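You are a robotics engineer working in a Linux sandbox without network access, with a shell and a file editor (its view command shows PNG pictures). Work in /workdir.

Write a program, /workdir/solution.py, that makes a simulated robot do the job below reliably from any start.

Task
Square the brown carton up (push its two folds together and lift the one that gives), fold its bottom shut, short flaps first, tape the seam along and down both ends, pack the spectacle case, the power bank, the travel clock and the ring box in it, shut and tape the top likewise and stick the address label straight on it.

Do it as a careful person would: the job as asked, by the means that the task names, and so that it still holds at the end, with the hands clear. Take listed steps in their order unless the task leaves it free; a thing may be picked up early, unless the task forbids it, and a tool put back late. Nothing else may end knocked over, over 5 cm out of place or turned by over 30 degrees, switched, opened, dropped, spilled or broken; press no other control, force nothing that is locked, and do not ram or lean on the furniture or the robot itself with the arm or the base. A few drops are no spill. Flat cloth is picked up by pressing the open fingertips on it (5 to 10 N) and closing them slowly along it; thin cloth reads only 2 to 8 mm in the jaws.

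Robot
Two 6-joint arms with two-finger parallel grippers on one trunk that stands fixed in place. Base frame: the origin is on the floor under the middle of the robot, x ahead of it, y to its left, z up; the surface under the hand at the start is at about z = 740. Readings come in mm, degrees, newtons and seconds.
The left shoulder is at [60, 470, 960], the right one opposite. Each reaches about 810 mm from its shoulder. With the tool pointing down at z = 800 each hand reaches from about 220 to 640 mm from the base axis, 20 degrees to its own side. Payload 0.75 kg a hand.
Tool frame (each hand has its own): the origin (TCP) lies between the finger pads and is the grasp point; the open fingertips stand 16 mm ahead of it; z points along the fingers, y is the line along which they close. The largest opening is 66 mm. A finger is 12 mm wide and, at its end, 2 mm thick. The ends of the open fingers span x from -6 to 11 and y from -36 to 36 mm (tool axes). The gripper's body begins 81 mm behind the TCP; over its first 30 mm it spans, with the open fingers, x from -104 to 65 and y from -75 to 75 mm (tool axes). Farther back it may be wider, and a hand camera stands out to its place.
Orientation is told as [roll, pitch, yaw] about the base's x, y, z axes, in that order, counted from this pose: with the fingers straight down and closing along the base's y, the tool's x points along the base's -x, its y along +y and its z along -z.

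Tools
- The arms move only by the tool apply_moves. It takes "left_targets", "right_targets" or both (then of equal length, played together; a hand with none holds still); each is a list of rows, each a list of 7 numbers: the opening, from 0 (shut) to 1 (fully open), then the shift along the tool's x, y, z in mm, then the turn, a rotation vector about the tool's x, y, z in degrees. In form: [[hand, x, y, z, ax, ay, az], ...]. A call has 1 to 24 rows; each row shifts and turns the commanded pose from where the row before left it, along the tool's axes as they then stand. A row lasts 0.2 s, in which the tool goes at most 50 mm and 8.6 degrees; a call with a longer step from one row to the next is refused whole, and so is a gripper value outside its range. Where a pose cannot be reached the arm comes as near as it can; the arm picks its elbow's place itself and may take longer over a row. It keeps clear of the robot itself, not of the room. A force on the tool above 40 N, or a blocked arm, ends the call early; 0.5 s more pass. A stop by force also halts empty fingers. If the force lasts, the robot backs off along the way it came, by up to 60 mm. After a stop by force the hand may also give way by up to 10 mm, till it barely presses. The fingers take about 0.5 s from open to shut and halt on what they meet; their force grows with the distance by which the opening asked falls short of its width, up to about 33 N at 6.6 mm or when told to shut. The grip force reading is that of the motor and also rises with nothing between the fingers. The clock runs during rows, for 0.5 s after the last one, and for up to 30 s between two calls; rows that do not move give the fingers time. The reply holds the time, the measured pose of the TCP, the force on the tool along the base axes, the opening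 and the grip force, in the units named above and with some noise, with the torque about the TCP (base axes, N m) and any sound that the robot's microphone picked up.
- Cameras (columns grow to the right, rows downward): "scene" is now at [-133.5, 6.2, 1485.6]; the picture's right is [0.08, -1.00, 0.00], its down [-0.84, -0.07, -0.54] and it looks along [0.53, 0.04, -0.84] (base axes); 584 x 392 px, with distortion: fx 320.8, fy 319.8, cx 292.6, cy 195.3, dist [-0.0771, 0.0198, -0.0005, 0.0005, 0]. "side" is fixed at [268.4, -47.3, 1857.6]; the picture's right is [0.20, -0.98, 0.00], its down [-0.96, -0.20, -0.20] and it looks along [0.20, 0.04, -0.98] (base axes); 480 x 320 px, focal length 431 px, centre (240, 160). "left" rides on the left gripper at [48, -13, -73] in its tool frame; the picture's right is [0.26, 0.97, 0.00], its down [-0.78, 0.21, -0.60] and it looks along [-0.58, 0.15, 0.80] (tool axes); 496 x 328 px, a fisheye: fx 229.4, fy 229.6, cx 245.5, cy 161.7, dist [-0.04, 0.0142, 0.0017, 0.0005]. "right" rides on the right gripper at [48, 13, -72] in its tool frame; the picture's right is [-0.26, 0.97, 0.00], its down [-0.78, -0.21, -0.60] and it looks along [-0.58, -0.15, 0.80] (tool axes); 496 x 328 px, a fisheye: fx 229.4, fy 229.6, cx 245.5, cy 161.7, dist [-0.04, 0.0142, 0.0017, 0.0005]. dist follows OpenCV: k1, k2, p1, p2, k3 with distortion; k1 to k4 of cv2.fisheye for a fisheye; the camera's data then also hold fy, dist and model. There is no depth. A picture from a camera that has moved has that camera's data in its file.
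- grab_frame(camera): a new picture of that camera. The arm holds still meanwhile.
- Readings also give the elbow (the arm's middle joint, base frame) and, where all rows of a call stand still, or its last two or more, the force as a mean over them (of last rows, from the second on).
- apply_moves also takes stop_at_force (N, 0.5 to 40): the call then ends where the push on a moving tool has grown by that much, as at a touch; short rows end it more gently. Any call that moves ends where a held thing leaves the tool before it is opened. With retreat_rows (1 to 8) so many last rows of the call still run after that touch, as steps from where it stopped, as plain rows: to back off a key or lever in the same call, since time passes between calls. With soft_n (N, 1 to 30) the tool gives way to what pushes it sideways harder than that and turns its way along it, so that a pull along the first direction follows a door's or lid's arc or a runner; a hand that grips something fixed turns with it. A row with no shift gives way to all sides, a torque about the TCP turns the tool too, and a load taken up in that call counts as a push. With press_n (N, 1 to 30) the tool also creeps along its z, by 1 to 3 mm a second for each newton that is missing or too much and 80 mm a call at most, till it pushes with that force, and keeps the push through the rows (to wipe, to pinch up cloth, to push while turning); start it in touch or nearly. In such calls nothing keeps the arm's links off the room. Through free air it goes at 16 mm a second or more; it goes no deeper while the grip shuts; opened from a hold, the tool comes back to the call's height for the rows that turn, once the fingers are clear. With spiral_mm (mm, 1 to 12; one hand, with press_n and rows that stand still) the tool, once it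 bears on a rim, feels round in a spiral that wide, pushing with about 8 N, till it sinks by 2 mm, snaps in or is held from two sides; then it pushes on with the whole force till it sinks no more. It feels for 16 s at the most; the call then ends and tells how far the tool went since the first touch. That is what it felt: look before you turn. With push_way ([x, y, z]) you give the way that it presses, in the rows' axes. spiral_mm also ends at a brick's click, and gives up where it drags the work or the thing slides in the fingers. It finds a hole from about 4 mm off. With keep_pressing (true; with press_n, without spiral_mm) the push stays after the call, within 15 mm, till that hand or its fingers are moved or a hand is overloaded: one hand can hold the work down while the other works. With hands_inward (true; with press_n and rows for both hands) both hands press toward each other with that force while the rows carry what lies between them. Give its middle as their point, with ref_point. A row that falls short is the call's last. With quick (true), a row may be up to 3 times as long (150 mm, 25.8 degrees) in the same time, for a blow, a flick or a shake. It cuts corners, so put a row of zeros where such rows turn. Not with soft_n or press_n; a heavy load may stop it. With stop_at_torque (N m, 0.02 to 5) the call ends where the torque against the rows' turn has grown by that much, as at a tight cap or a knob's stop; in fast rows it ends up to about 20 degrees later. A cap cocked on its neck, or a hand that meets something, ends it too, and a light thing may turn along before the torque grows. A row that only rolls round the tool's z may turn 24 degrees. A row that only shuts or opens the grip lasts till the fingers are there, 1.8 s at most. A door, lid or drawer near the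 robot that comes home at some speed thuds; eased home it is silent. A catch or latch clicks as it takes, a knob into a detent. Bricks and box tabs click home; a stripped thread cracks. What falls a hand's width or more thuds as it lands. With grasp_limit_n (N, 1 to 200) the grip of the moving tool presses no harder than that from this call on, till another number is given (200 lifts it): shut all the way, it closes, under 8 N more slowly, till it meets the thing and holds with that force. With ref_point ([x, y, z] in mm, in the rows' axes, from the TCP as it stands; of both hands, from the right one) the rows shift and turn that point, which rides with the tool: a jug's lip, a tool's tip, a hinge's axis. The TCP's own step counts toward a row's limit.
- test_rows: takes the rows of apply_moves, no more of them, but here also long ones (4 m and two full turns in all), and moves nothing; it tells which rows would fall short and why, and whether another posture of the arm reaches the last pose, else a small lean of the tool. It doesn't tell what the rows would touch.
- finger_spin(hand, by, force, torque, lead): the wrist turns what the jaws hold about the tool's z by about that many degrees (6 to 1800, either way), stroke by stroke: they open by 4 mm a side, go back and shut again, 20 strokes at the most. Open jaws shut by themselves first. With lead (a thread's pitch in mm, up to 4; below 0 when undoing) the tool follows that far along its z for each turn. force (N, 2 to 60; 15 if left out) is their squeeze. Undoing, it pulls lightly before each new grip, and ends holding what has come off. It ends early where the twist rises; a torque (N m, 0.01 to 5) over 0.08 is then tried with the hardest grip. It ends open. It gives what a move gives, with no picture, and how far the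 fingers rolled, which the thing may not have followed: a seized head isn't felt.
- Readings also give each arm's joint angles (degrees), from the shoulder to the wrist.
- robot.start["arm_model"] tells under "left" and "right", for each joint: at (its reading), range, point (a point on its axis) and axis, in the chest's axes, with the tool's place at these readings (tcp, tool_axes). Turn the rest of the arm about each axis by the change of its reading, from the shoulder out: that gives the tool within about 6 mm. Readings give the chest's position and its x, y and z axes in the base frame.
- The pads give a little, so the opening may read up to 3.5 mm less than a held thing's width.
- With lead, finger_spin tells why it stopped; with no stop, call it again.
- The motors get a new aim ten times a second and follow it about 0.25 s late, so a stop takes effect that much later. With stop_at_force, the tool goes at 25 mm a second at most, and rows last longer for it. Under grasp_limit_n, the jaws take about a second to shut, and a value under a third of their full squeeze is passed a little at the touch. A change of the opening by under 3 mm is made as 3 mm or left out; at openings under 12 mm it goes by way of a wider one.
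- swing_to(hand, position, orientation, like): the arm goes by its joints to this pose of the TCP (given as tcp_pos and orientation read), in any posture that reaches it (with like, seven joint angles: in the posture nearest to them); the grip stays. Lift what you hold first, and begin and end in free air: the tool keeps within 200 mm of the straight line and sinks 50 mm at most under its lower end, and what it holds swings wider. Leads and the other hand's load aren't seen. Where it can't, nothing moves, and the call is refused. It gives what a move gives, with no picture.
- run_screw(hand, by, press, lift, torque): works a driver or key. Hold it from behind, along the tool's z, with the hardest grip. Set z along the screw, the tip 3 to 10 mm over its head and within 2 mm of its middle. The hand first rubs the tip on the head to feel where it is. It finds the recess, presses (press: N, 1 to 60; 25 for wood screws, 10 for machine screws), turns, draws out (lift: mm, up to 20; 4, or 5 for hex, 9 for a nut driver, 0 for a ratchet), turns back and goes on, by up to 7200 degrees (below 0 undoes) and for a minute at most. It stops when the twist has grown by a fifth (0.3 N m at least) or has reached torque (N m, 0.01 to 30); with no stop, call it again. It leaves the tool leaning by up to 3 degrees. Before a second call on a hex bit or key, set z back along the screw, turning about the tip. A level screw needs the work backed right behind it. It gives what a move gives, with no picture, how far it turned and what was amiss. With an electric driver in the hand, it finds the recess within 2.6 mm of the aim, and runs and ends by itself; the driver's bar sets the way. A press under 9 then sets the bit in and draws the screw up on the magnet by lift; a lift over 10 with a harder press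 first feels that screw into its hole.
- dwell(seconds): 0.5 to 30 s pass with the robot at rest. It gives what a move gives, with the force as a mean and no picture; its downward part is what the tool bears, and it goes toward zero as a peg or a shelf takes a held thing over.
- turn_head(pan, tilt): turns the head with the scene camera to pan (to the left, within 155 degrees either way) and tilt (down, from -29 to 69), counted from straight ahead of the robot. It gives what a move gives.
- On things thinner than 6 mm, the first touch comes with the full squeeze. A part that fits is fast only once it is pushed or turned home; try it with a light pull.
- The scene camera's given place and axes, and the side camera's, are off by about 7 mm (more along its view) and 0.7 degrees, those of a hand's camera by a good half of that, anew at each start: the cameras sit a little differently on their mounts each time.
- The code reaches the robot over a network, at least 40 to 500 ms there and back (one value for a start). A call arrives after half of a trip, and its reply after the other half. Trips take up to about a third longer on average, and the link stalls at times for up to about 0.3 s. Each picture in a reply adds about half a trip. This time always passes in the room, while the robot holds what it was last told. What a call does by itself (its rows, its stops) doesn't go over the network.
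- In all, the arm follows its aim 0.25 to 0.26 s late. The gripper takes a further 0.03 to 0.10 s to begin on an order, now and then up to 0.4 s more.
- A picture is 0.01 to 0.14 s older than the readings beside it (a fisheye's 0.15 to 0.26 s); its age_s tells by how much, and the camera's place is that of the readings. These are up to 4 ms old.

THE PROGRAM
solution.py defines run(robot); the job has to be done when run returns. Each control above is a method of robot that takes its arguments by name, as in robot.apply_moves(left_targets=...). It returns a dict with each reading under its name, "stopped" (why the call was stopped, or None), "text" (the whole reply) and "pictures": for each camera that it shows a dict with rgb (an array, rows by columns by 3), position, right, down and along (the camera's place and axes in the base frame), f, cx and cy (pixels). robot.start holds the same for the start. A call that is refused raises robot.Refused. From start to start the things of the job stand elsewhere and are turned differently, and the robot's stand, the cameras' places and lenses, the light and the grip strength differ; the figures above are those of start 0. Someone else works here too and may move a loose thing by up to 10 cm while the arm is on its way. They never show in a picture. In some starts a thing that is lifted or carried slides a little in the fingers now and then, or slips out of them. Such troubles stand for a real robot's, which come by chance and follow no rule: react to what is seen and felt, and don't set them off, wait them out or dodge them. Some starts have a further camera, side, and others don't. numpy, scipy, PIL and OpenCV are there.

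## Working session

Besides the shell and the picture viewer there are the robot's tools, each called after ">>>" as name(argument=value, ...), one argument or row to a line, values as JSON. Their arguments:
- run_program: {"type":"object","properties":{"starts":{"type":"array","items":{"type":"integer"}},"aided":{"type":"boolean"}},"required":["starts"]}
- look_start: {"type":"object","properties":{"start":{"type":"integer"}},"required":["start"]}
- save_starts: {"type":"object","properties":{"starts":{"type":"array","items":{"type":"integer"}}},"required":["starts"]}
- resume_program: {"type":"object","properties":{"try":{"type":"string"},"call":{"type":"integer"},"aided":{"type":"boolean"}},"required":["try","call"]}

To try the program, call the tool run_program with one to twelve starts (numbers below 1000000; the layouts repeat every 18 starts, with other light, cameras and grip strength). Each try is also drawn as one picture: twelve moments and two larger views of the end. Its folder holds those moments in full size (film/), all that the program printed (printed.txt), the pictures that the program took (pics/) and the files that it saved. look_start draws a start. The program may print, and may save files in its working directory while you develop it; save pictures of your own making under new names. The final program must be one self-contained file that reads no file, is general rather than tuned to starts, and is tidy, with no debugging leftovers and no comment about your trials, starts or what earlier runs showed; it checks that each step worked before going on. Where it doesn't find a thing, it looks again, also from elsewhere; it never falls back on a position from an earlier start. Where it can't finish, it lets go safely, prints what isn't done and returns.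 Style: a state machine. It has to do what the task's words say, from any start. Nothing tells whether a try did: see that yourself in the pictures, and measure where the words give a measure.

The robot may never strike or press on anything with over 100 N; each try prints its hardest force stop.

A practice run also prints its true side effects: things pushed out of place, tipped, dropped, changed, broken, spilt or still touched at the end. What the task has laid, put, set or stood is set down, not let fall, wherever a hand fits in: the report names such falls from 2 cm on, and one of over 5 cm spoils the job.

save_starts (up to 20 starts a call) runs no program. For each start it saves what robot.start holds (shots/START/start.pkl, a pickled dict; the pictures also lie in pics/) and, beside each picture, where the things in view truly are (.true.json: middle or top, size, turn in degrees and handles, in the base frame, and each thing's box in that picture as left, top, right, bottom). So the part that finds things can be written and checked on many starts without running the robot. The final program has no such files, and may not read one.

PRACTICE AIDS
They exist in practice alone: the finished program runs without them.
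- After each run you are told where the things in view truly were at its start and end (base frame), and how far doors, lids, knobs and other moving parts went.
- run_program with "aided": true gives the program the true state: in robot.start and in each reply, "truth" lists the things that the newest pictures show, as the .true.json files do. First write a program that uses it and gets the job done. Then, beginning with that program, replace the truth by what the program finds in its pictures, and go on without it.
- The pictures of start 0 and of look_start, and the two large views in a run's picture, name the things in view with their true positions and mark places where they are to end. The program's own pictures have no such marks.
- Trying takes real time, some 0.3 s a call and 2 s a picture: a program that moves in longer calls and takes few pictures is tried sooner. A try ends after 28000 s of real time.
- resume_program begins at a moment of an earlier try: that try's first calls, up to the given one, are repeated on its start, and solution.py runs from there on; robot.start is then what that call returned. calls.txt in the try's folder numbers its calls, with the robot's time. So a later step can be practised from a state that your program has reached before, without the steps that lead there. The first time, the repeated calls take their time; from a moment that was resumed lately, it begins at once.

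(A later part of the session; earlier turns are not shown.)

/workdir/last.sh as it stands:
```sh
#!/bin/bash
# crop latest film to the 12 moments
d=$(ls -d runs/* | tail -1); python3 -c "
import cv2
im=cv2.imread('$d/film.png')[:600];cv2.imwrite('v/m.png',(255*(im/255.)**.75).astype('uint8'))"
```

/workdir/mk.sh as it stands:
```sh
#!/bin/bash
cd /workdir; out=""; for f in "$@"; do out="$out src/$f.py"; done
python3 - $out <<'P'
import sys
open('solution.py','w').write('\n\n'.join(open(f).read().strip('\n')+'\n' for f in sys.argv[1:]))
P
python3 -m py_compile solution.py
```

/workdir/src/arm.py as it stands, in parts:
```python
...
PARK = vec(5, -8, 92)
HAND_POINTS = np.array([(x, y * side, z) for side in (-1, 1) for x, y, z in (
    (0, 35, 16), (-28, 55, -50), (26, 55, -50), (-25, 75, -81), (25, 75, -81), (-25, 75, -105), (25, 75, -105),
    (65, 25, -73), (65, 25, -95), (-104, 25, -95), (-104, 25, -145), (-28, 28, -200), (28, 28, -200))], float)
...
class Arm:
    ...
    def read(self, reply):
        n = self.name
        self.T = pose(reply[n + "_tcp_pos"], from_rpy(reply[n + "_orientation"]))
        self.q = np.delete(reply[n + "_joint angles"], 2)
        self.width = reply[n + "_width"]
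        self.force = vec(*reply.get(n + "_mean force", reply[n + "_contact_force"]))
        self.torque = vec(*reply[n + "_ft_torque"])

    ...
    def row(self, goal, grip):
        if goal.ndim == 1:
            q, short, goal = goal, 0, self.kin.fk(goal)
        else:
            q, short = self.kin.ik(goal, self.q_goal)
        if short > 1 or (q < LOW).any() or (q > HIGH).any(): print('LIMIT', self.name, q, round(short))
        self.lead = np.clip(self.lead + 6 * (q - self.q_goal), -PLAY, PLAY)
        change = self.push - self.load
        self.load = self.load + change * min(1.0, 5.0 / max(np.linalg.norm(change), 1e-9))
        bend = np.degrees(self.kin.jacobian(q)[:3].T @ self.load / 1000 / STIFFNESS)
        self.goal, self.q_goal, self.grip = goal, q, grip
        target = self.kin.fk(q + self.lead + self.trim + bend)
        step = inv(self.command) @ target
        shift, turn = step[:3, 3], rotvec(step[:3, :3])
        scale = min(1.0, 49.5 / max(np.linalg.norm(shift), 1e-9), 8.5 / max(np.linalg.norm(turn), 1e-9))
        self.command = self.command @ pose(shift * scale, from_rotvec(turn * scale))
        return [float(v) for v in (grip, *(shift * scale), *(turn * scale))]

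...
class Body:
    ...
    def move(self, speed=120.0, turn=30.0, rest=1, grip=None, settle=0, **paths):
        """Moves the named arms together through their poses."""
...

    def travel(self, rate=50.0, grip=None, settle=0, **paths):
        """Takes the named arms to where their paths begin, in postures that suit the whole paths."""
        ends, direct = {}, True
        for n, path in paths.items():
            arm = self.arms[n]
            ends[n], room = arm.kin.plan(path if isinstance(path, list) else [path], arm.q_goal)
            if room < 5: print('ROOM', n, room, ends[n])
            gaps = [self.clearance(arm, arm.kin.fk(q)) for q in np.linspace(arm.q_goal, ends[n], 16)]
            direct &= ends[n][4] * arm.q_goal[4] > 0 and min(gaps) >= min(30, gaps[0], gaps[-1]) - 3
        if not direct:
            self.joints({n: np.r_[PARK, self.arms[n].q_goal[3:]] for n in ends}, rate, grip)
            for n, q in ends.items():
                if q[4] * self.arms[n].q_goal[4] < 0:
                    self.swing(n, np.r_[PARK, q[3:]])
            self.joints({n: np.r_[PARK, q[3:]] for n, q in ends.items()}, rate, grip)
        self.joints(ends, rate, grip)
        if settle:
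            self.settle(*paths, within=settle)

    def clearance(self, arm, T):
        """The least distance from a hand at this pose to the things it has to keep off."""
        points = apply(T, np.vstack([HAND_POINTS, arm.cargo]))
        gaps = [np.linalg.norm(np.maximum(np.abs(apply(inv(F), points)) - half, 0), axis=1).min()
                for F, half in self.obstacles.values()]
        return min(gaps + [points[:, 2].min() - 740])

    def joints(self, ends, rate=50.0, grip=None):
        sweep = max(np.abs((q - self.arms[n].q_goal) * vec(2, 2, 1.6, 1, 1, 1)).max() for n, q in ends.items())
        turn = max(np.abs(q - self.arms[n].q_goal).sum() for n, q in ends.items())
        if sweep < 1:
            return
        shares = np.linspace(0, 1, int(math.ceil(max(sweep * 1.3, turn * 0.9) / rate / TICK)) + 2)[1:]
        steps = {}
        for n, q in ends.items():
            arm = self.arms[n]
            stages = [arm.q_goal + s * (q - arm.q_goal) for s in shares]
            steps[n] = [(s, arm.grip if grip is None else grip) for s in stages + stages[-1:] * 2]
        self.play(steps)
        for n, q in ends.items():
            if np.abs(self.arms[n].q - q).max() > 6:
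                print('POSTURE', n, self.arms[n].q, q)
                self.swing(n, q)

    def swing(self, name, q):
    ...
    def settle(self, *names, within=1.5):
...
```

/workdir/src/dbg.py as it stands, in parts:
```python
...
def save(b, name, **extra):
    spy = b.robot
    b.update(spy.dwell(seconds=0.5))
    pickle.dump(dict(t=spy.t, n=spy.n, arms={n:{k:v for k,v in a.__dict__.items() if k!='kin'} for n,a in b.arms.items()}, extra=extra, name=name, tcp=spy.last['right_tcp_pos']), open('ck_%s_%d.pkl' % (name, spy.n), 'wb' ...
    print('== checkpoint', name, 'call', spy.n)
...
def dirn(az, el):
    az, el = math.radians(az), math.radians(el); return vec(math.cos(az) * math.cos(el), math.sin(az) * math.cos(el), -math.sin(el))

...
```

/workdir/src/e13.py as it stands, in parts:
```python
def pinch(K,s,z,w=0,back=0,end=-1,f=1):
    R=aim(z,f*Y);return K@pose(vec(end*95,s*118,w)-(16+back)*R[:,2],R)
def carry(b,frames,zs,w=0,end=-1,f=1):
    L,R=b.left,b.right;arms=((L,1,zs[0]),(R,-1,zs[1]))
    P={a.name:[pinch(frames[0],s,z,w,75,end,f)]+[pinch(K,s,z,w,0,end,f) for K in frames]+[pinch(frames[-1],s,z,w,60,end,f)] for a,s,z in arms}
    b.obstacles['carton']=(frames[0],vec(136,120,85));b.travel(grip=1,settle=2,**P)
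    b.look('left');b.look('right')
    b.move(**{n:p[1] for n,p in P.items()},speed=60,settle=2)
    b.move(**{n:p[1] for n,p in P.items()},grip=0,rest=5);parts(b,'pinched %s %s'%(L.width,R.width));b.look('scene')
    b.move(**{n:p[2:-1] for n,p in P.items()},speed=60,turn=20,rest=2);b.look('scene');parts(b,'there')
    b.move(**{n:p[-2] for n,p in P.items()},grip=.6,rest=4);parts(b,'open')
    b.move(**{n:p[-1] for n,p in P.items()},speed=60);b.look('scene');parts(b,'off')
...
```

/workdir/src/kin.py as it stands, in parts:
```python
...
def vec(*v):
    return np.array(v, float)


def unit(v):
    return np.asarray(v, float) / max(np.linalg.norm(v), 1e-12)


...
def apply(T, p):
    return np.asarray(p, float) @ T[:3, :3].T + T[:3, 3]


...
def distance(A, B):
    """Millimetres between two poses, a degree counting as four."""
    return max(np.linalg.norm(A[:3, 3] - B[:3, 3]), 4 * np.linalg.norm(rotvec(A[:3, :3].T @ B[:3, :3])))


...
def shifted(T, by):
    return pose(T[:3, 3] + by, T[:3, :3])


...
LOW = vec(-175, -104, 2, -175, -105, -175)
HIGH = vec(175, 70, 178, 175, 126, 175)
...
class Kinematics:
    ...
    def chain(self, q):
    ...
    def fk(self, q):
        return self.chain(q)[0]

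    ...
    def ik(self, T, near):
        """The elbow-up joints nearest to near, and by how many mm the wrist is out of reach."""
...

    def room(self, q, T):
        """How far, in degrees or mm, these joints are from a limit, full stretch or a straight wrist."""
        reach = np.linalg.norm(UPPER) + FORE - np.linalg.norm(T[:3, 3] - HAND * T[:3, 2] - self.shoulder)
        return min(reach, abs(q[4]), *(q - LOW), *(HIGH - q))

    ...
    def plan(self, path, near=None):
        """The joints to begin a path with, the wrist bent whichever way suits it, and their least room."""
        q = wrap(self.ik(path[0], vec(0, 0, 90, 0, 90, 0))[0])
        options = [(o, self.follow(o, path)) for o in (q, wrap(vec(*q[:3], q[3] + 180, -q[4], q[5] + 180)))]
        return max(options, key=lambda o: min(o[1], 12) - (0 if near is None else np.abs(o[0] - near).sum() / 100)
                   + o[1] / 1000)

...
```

View /workdir/v/m.png

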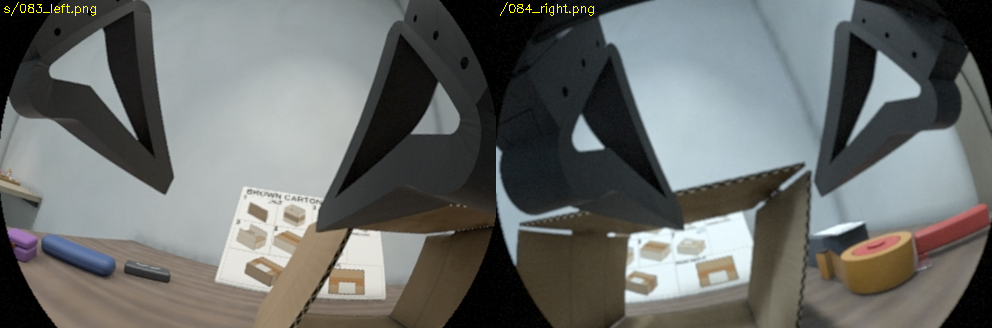

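```bash
cd /workdir; python3 - <<'E'
s=open('src/arm.py').read()
i=s.index('    def travel(self');j=s.index('    def joints(self')
s=s[:i]+'''    def travel(self, rate=50.0, grip=None, settle=0, **paths):
        """Takes the named arms to where their paths begin, in postures that suit the whole paths."""
        routes = {}
        for n, path in paths.items():
            arm = self.arms[n]
            end, room = arm.kin.plan(path if isinstance(path, list) else [path], arm.q_goal)
            if room < 4: print('ROOM', n, room, end)
            routes[n] = self.route(arm, end)
        for leg in range(3):
            for n, route in routes.items():
                if route[leg][4] * self.arms[n].q_goal[4] < 0:
                    self.swing(n, route[leg])
            self.joints({n: route[leg] for n, route in routes.items()}, rate, grip)
        if settle:
            self.settle(*paths, within=settle)

    def route(self, arm, end):
        """The shortest of some joint paths by two waypoints that keeps off the obstacles."""
        start, checked = arm.q_goal, {}
        tips = [(arm.kin.fk(q), self.clearance(arm, q)) for q in (start, end)]

        def waypoints(q):
            lifted = [arm.kin.lifted(q, up, back) for up in (50, 110, 200) for back in (0, 90)]
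            return [q] + lifted + [np.r_[PARK, q[3:]]]

        def spare(a, b):
            key = a.tobytes() + b.tobytes()
            if key not in checked:
                stages = np.linspace(a, b, 2 + int(np.abs((a - b) * vec(3, 3, 2, 1, 1, 1)).max() / 8))
                checked[key] = min(self.clearance(arm, q) + 3 - min(
                    35, *(gap + 0.25 * distance(T, arm.kin.fk(q)) for T, gap in tips)) for q in stages)
            return checked[key]

        ways = [(a, b, end) for a in waypoints(start) for b in waypoints(end)]
        ways = ways if start[4] * end[4] > 0 else [(w[0], w[1], end) for w in ways if (w[0][:3] == w[1][:3]).all()]
        ways.sort(key=lambda w: sum(np.abs((a - b) * vec(2, 2, 1.6, 1, 1, 1)).max() + 10 * (a != b).any()
                                    for a, b in zip((start,) + w, w)))
        for way in ways:
            if all(spare(a, b) >= 0 for a, b in ((start, way[0]), way[1:], way[:2])):
                return way
        way = max(ways, key=lambda w: min(spare(a, b) for a, b in zip((start,) + w, w)))
        print('TIGHT', arm.name, [round(spare(a, b)) for a, b in zip((start,) + way, way)])
        return way

    def clearance(self, arm, q):
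        """The least distance from an arm with these joints to the things it has to keep off."""
        T, joints, _ = arm.kin.chain(q)
        forearm = np.linspace(joints[3], joints[2], 6) - 30 * Z
        points = np.vstack([apply(T, np.vstack([HAND_POINTS, arm.cargo])), forearm])
        gaps = [np.linalg.norm(np.maximum(np.abs((points - F[:3, 3]) @ F[:3, :3]) - half, 0), axis=1).min()
                for F, half in self.obstacles.values()]
        return min(gaps + [points[:, 2].min() - 740])

'''+s[j:]
open('src/arm.py','w').write(s)
s=open('src/kin.py').read()
s=s.replace('''    def room(self''','''    def lifted(self, q, up, back):
        """These joints with the wrist raised and drawn toward the shoulder."""
        T, joints, _ = self.chain(q)
        out = unit((joints[3] - self.shoulder) * vec(1, 1, 0))
        raised = self.ik(shifted(T, up * Z - back * out), q)[0]
        return np.r_[raised[:2], max(raised[2], 30), q[3:]]

    def room(self''')
open('src/kin.py','w').write(s)
s=open('src/e13.py').read()
s=s.replace("[pinch(frames[-1],s,z,w,60,end,f)]","[pinch(frames[-1],s,dirn(0,min(0,-math.degrees(math.asin(z[2])))) if end<0 else z,0,55,end,f)]")
s=s.replace("    b.move(**{n:p[2:-1]","    assert min(L.width,R.width)>.5\n    b.move(**{n:p[2:-1]")
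open('src/e13.py','w').write(s)
s=open('src/arm.py').read()
s=s.replace("""        if short > 1 or (q < LOW).any() or (q > HIGH).any(): print('LIMIT', self.name, q, round(short))
""","""        if (short > 1 or (q < LOW).any() or (q > HIGH).any()) and not self.__dict__.get('warned'): print('LIMIT', self.name, q, round(short))
        self.warned = short > 1 or (q < LOW).any() or (q > HIGH).any()
""")
open('src/arm.py','w').write(s)
s=open('src/dbg.py').read()
s=s.replace("if k!='kin'}","if k not in('kin','cargo')}")
open('src/dbg.py','w').write(s)
E
./mk.sh kin cam arm dbg e13
```

```text
(no output)
```

>>> resume_program(
  try="runs/029_start10",
  call=54,
  aided=true,
)

```text
start 10: the program ran to its end; ended at 148 s after 36 calls; force stops 0; side effects: none; picture: runs/037_start10/film.png
truly, at the start (base frame, mm): brown carton middle [445.0, 45.0, 742.0], turned -90.0 degrees; spectacle case middle [487.0, 369.0, 757.0], turned -67.0 degrees; brown carton inside top [400.0, 45.0, 828.0], turned -90.0 degrees; power bank middle [599.0, 281.0, 751.0], turned -61.0 degrees; travel clock middle [296.0, 381.0, 753.0], turned -83.0 degrees; ring box middle [384.0, 406.0, 757.0], turned -53.0 degrees; address label middle [605.0, -410.0, 815.0], turned -90.0 degrees; brown carton front bottom flap middle [351.0, 45.0, 742.0], turned to 0.0 degrees (shut 90.0, open 0.0); brown carton back bottom flap middle [351.0, -125.0, 752.0], turned to 0.0 degrees (shut 90.0, open 0.0); brown carton left bottom flap middle [355.0, 80.0, 749.0], turned to 0.0 degrees (shut 90.0, open 0.0); brown carton left wall middle [445.0, 80.0, 749.0], turned to 2.0 degrees (shut 90.0, open 0.0); brown carton back wall middle [445.0, -125.0, 752.0], turned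 to 178.0 degrees (shut 90.0, open 0.0); brown carton front top flap middle [539.0, 45.0, 742.0], turned to 0.0 degrees (shut 90.0, open 0.0); brown carton left top flap middle [535.0, 80.0, 749.0], turned to 0.0 degrees (shut 90.0, open 0.0); brown carton back top flap middle [539.0, -125.0, 752.0], turned to 0.0 degrees (shut 90.0, open 0.0); red tape gun middle [411.0, -396.0, 769.0], turned 45.0 degrees
truly, at the end (base frame, mm): brown carton middle [341.0, -160.0, 876.0], turned -41.0 degrees; spectacle case middle [487.0, 369.0, 757.0], turned -67.0 degrees; brown carton inside top [398.0, -95.0, 921.0], turned -41.0 degrees; power bank middle [599.0, 281.0, 751.0], turned -61.0 degrees; travel clock middle [296.0, 381.0, 753.0], turned -83.0 degrees; ring box middle [384.0, 406.0, 757.0], turned -53.0 degrees; address label middle [605.0, -410.0, 815.0], turned -90.0 degrees; brown carton left bottom flap middle [309.0, -17.0, 966.0], turned to 1.5 degrees (shut 90.0, open 0.0); brown carton right bottom flap middle [492.0, -177.0, 966.0], turned to -0.7 degrees (shut 90.0, open 0.0); brown carton front bottom flap middle [342.0, -160.0, 970.0], turned to 0.9 degrees (shut 90.0, open 0.0); brown carton left wall middle [309.0, -16.0, 876.0], turned to 88.5 degrees (shut 90.0, open 0.0); brown carton right wall middle [492.0, -177.0, 876.0], turned to 88.5 degrees (shut 90.0, open 0.0); brown carton back bottom flap middle [459.0, -33.0, 970.0], turned to 0.0 degrees (shut 90.0, open 0.0); brown carton back wall middle [459.0, -33.0, 876.0], turned to 91.5 degrees (shut 90.0, open 0.0); brown carton left top flap middle [309.0, -16.0, 787.0], turned to 0.0 degrees (shut 90.0, open 0.0); brown carton right top flap middle [491.0, -177.0, 787.0], turned to -0.0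 degrees (shut 90.0, open 0.0)
truly, parts that move: brown carton front bottom flap turns from 90 (shut) to 0 (open) degrees: 0 at the start, 0 to 1 on the way, 0.9 at the end; brown carton back bottom flap turns from 90 (shut) to 0 (open) degrees: 0 at the start, 0 to 0 on the way, 0 at the end; brown carton left bottom flap turns from 90 (shut) to 0 (open) degrees: 0 at the start, -4.1 to 1.8 on the way, 1.5 at the end; brown carton left wall turns from 90 (shut) to 0 (open) degrees: 2 at the start, 2 to 88.5 on the way, 88.5 at the end; brown carton back wall turns from 90 (shut) to 0 (open) degrees: 178 at the start, 91.5 to 178 on the way, 91.5 at the end; brown carton front top flap turns from 90 (shut) to 0 (open) degrees: 0 at the start, 0 to 0.1 on the way, 0.1 at the end; brown carton left top flap turns from 90 (shut) to 0 (open) degrees: 0 at the start, 0 to 0 on the way, 0 at the end; brown carton back top flap turns from 90 (shut) to 0 (open) degrees: 0 at the start, 0 to 0 on the way, 0 at the end
resumed /workdir/runs/029_start10/ck_square_54.pkl
#65 pinched 2.5 2.6 kw=92.5 lw=87.5 rbf=-3 rw=87.5 | lw[448  68 830] rw[ 436 -175  830] ([442.0, -50.0, 743.0], -93.0, 0) | l lag[ 1.  5. -2.] F[-3.  5.  3.] | r lag[ 0. -5. -1.] F[-2. -3.  4.]
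#69 there kw=92.6 lbf=-4.1 lw=87.4 rbf=2.3 rw=87.4 | lw[356 127 900] rw[ 357 -116  887] ([270.0, 9.0, 895.0], -90.0, 91) | l lag[-2. -0. -9.] F[ 6. -5.  1.] | r lag[-2.  4. -7.] F[6. 5. 5.]
#70 open kw=93.3 lw=86.7 rw=86.7 | lw[346 121 876] rw[ 354 -122  876] ([263.0, 2.0, 876.0], -88.0, 90) | l lag[ -1.  -0. -10.] F[-5.  4. -4.] | r lag[-2.  4. -7.] F[5. 5. 3.]
#72 off kw=93.3 lw=86.7 rw=86.7 | lw[346 121 876] rw[ 354 -122  876] ([263.0, 2.0, 876.0], -88.0, 90) | l lag[ 1.  1. -4.] F[ 11. -13.   6.] | r lag[-0.  1.  4.] F[13. 14.  6.]
== checkpoint stood call 73
ROOM left -14.45059564832411 [ 44.1  32.6  43.7  11.7 113.8  49.8]
#83 pinched 2.4 2.6 kw=92.6 lw=87.4 rw=87.4 | lw[346 125 877] rw[ 355 -119  877] ([264.0, 4.0, 877.0], -88.0, 90) | l lag[-0. -1.  0.] F[ 8. -6.  0.] | r lag[-3.  0. -0.] F[ 1. -1. -1.]
#86 there kw=91.5 lw=88.5 rw=88.5 | lw[309 -16 876] rw[ 492 -177  876] ([341.0, -160.0, 876.0], -41.0, 90) | l lag[ 1.  0. -4.] F[  9. -13.   7.] | r lag[-2.  2. -1.] F[ 7.  3. 11.]
#87 open kw=91.5 lw=88.5 rw=88.5 | lw[309 -16 876] rw[ 492 -177  876] ([341.0, -160.0, 876.0], -41.0, 90) | l lag[-0. -0. -4.] F[ 3. -4. -0.] | r lag[-2.  1. -1.] F[-2. -1. -2.]
LIMIT left [ 62.1  52.4  11.9   3.1 114.6 113.4] 6
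#89 off kw=91.5 lw=88.5 rw=88.5 | lw[309 -16 876] rw[ 492 -177  876] ([341.0, -160.0, 876.0], -41.0, 90) | l lag[  5. -10.   8.] F[ 5. -9. -1.] | r lag[-0.  1.  7.] F[-2.  1. -8.]
== checkpoint yawed call 90
```

```bash
cd /workdir; ./last.sh
```

```text
(no output)
```

View /workdir/v/m.png

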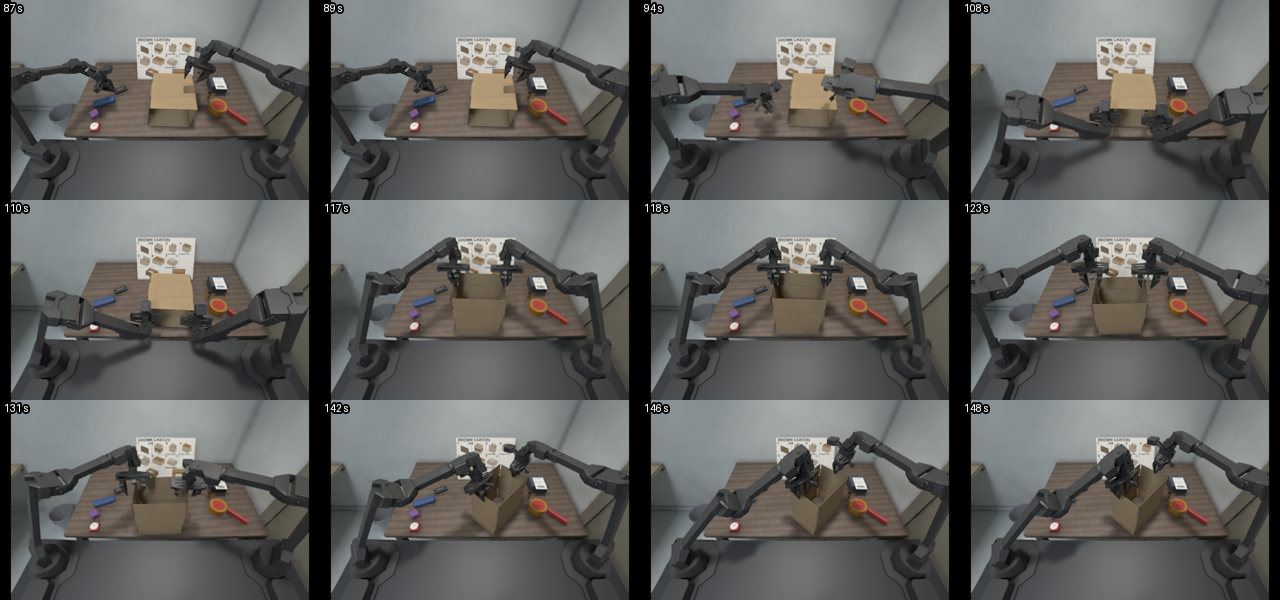

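```bash
cd /workdir; cat mk.sh; cat src/kin.py src/cam.py
```

```text
#!/bin/bash
cd /workdir; out=""; for f in "$@"; do out="$out src/$f.py"; done
python3 - $out <<'P'
import sys
open('solution.py','w').write('\n\n'.join(open(f).read().strip('\n')+'\n' for f in sys.argv[1:]))
P
python3 -m py_compile solution.py
import math
import re
import cv2
import numpy as np
from scipy.optimize import least_squares
from scipy.spatial.transform import Rotation

X, Y, Z = np.eye(3)
DOWN = np.diag([-1.0, 1.0, -1.0])
SIDE = {"left": 1.0, "right": -1.0}


def vec(*v):
    return np.array(v, float)


def unit(v):
    return np.asarray(v, float) / max(np.linalg.norm(v), 1e-12)


def rot(axis, degrees):
    return cv2.Rodrigues(unit(axis) * math.radians(degrees))[0]


def rotvec(R):
    return np.degrees(Rotation.from_matrix(R).as_rotvec())


def from_rotvec(v):
    return cv2.Rodrigues(np.radians(np.asarray(v, float)))[0]


def pose(p, R=None):
    T = np.eye(4)
    T[:3, 3] = p
    if R is not None:
        T[:3, :3] = R
    return T


def inv(T):
    return pose(-T[:3, :3].T @ T[:3, 3], T[:3, :3].T)


def apply(T, p):
    return np.asarray(p, float) @ T[:3, :3].T + T[:3, 3]


def from_rpy(rpy):
    return rot(Z, rpy[2]) @ rot(Y, rpy[1]) @ rot(X, rpy[0]) @ DOWN


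def to_rpy(R):
    return Rotation.from_matrix(R @ DOWN.T).as_euler("xyz", degrees=True)


def aim(z, y):
    """Tool axes with the fingers along z, closing as nearly along y as can be."""
    z = unit(z)
    y = unit(np.asarray(y, float) - z * np.dot(y, z))
    return np.column_stack([np.cross(y, z), y, z])


def blend(A, B, s):
    R = A[:3, :3] @ from_rotvec(s * rotvec(A[:3, :3].T @ B[:3, :3]))
    return pose(A[:3, 3] + s * (B[:3, 3] - A[:3, 3]), R)


def distance(A, B):
    """Millimetres between two poses, a degree counting as four."""
    return max(np.linalg.norm(A[:3, 3] - B[:3, 3]), 4 * np.linalg.norm(rotvec(A[:3, :3].T @ B[:3, :3])))


def sincos(degrees):
    return math.sin(math.radians(degrees)), math.cos(math.radians(degrees))


def shifted(T, by):
    return pose(T[:3, 3] + by, T[:3, :3])


def wrap(a, period=360.0):
    return (a + period / 2) % period - period / 2


UPPER, FORE, HAND = vec(59.55, 0, 300.0), 300.0, 199.8
LOW = vec(-175, -104, 2, -175, -105, -175)
HIGH = vec(175, 70, 178, 175, 126, 175)
FLANGE = np.column_stack([-Z, Y, X])


class Kinematics:
    """One arm; joints are waist, shoulder, elbow, forearm roll, wrist pitch, wrist roll."""

    def __init__(self, name):
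        self.shoulder = vec(60, 470 * SIDE[name], 960)
        s = -SIDE[name]
        self.sign = vec(s, 1, 1, s, 1, s)

    def chain(self, q):
        a = np.asarray(q) * self.sign
        R1 = rot(Z, a[0])
        R2 = R1 @ rot(Y, a[1])
        R3 = R2 @ rot(Y, a[2] - 90)
        R4 = R3 @ rot(X, a[3])
        R5 = R4 @ rot(Y, a[4])
        R6 = R5 @ rot(X, a[5])
        elbow = self.shoulder + R2 @ UPPER
        wrist = elbow + FORE * R3[:, 0]
        points = [self.shoulder, self.shoulder, elbow, wrist, wrist, wrist]
        axes = np.array([Z, R1[:, 1], R1[:, 1], R3[:, 0], R4[:, 1], R5[:, 0]]) * self.sign[:, None]
        return pose(wrist + HAND * R6[:, 0], R6 @ FLANGE), points, axes

    def fk(self, q):
        return self.chain(q)[0]

    def jacobian(self, q):
        T, points, axes = self.chain(q)
        return np.vstack([np.cross(axes, T[:3, 3] - np.array(points)).T, axes.T])

    def ik(self, T, near):
        """The elbow-up joints nearest to near, and by how many mm the wrist is out of reach."""
        w = T[:3, 3] - HAND * T[:3, 2] - self.shoulder
        a0 = math.degrees(math.atan2(w[1], w[0]))
        r, L = math.hypot(w[0], w[1]), np.linalg.norm(UPPER)
        d = math.hypot(r, w[2])
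        short = max(0.0, d - (L + FORE - 0.01))
        d -= short
        lift = math.atan2(w[2], r) + math.acos(np.clip((L * L + d * d - FORE ** 2) / (2 * L * d), -1, 1))
        inner = math.acos(np.clip((L * L + FORE ** 2 - d * d) / (2 * L * FORE), -1, 1))
        lean = math.degrees(math.atan2(UPPER[0], UPPER[2]))
        a1 = 90 - math.degrees(lift) - lean
        a2 = 180 - math.degrees(inner) + lean
        M = (rot(Z, a0) @ rot(Y, a1 + a2 - 90)).T @ T[:3, :3] @ FLANGE.T
        a4 = math.degrees(math.acos(np.clip(M[0, 0], -1, 1)))
        a3 = math.degrees(math.atan2(M[1, 0], -M[2, 0]))
        a5 = math.degrees(math.atan2(M[0, 1], M[0, 2]))
        options = [vec(a0, a1, a2, a3, a4, a5), vec(a0, a1, a2, a3 + 180, -a4, a5 + 180)]
        options = [near + wrap(o * self.sign - near) for o in options]
        return min(options, key=lambda o: np.abs(o - near).sum()), short

    def lifted(self, q, up, back):
        """These joints with the wrist raised and drawn toward the shoulder."""
        T, joints, _ = self.chain(q)
        out = unit((joints[3] - self.shoulder) * vec(1, 1, 0))
        raised = self.ik(shifted(T, up * Z - back * out), q)[0]
        return np.r_[raised[:2], max(raised[2], 30), q[3:]]

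    def room(self, q, T):
        """How far, in degrees or mm, these joints are from a limit, full stretch or a straight wrist."""
        reach = np.linalg.norm(UPPER) + FORE - np.linalg.norm(T[:3, 3] - HAND * T[:3, 2] - self.shoulder)
        return min(reach, abs(q[4]), *(q - LOW), *(HIGH - q))

    def follow(self, q, path):
        """The least room on the way through these poses, starting from the joints q."""
        least = self.room(q, path[0])
        for A, B in zip(path, path[1:]):
            for T in (blend(A, B, s) for s in np.linspace(0, 1, 2 + int(distance(A, B) / 30))[1:]):
                q = self.ik(T, q)[0]
                least = min(least, self.room(q, T))
        return least

    def plan(self, path, near=None):
        """The joints to begin a path with, the wrist bent whichever way suits it, and their least room."""
        q = wrap(self.ik(path[0], vec(0, 0, 90, 0, 90, 0))[0])
        options = [(o, self.follow(o, path)) for o in (q, wrap(vec(*q[:3], q[3] + 180, -q[4], q[5] + 180)))]
        return max(options, key=lambda o: min(o[1], 12) - (0 if near is None else np.abs(o[0] - near).sum() / 100)
                   + o[1] / 1000)

    def solve(self, T):
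        return self.plan([T])
class Picture:
    """A camera picture with its lens and its place in the base frame."""

    def __init__(self, data):
        self.rgb = np.asarray(data["rgb"])
        axes = np.column_stack([data["right"], data["down"], data["along"]])
        u, _, v = np.linalg.svd(axes)
        self.T = pose(data["position"], u @ v)
        self.focal = vec(data["f"], data.get("fy", data["f"]))
        self.centre = vec(data["cx"], data["cy"])
        self.dist = np.asarray(data.get("dist", np.zeros(5)), float)
        self.fisheye = data.get("model") == "fisheye"
        self.size = vec(self.rgb.shape[1], self.rgb.shape[0])

    def project(self, points, T=None):
        c = apply(inv(self.T if T is None else T), np.atleast_2d(points))
        k = self.dist
        if self.fisheye:
            r = np.maximum(np.hypot(c[..., 0], c[..., 1]), 1e-9)
            t = np.minimum(np.arctan2(r, c[..., 2]), 1.8)
            t2 = t * t
            xy = c[..., :2] * (t * (1 + t2 * (k[0] + t2 * (k[1] + t2 * (k[2] + t2 * k[3])))) / r)[..., None]
        else:
            x, y = np.moveaxis(np.clip(c[..., :2] / np.maximum(c[..., 2:], 1e-3), -3, 3), -1, 0)
            r2 = x * x + y * y
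            g = 1 + r2 * (k[0] + r2 * (k[1] + r2 * k[4]))
            xy = np.stack([x * g + 2 * k[2] * x * y + k[3] * (r2 + 2 * x * x),
                           y * g + k[2] * (r2 + 2 * y * y) + 2 * k[3] * x * y], -1)
        return xy * self.focal + self.centre

    def rays(self, pixels):
        xy = ((np.atleast_2d(pixels) - self.centre) / self.focal).astype(float)
        if self.fisheye:
            d = np.maximum(np.linalg.norm(xy, axis=1), 1e-9)
            t, k = d.copy(), self.dist
            for _ in range(8):
                t2 = t * t
                t = d / (1 + t2 * (k[0] + t2 * (k[1] + t2 * (k[2] + t2 * k[3]))))
            c = np.column_stack([xy * (np.sin(t) / d)[:, None], np.cos(t)])
        else:
            xy = cv2.undistortPoints(xy[:, None], np.eye(3), self.dist)[:, 0]
            c = np.column_stack([xy, np.ones(len(xy))])
            c /= np.linalg.norm(c, axis=1)[:, None]
        return c @ self.T[:3, :3].T

    def on_level(self, pixels, z):
        d = self.rays(pixels)
        return self.T[:3, 3] + d * ((z - self.T[2, 3]) / np.minimum(d[:, 2], -1e-3))[:, None]
```

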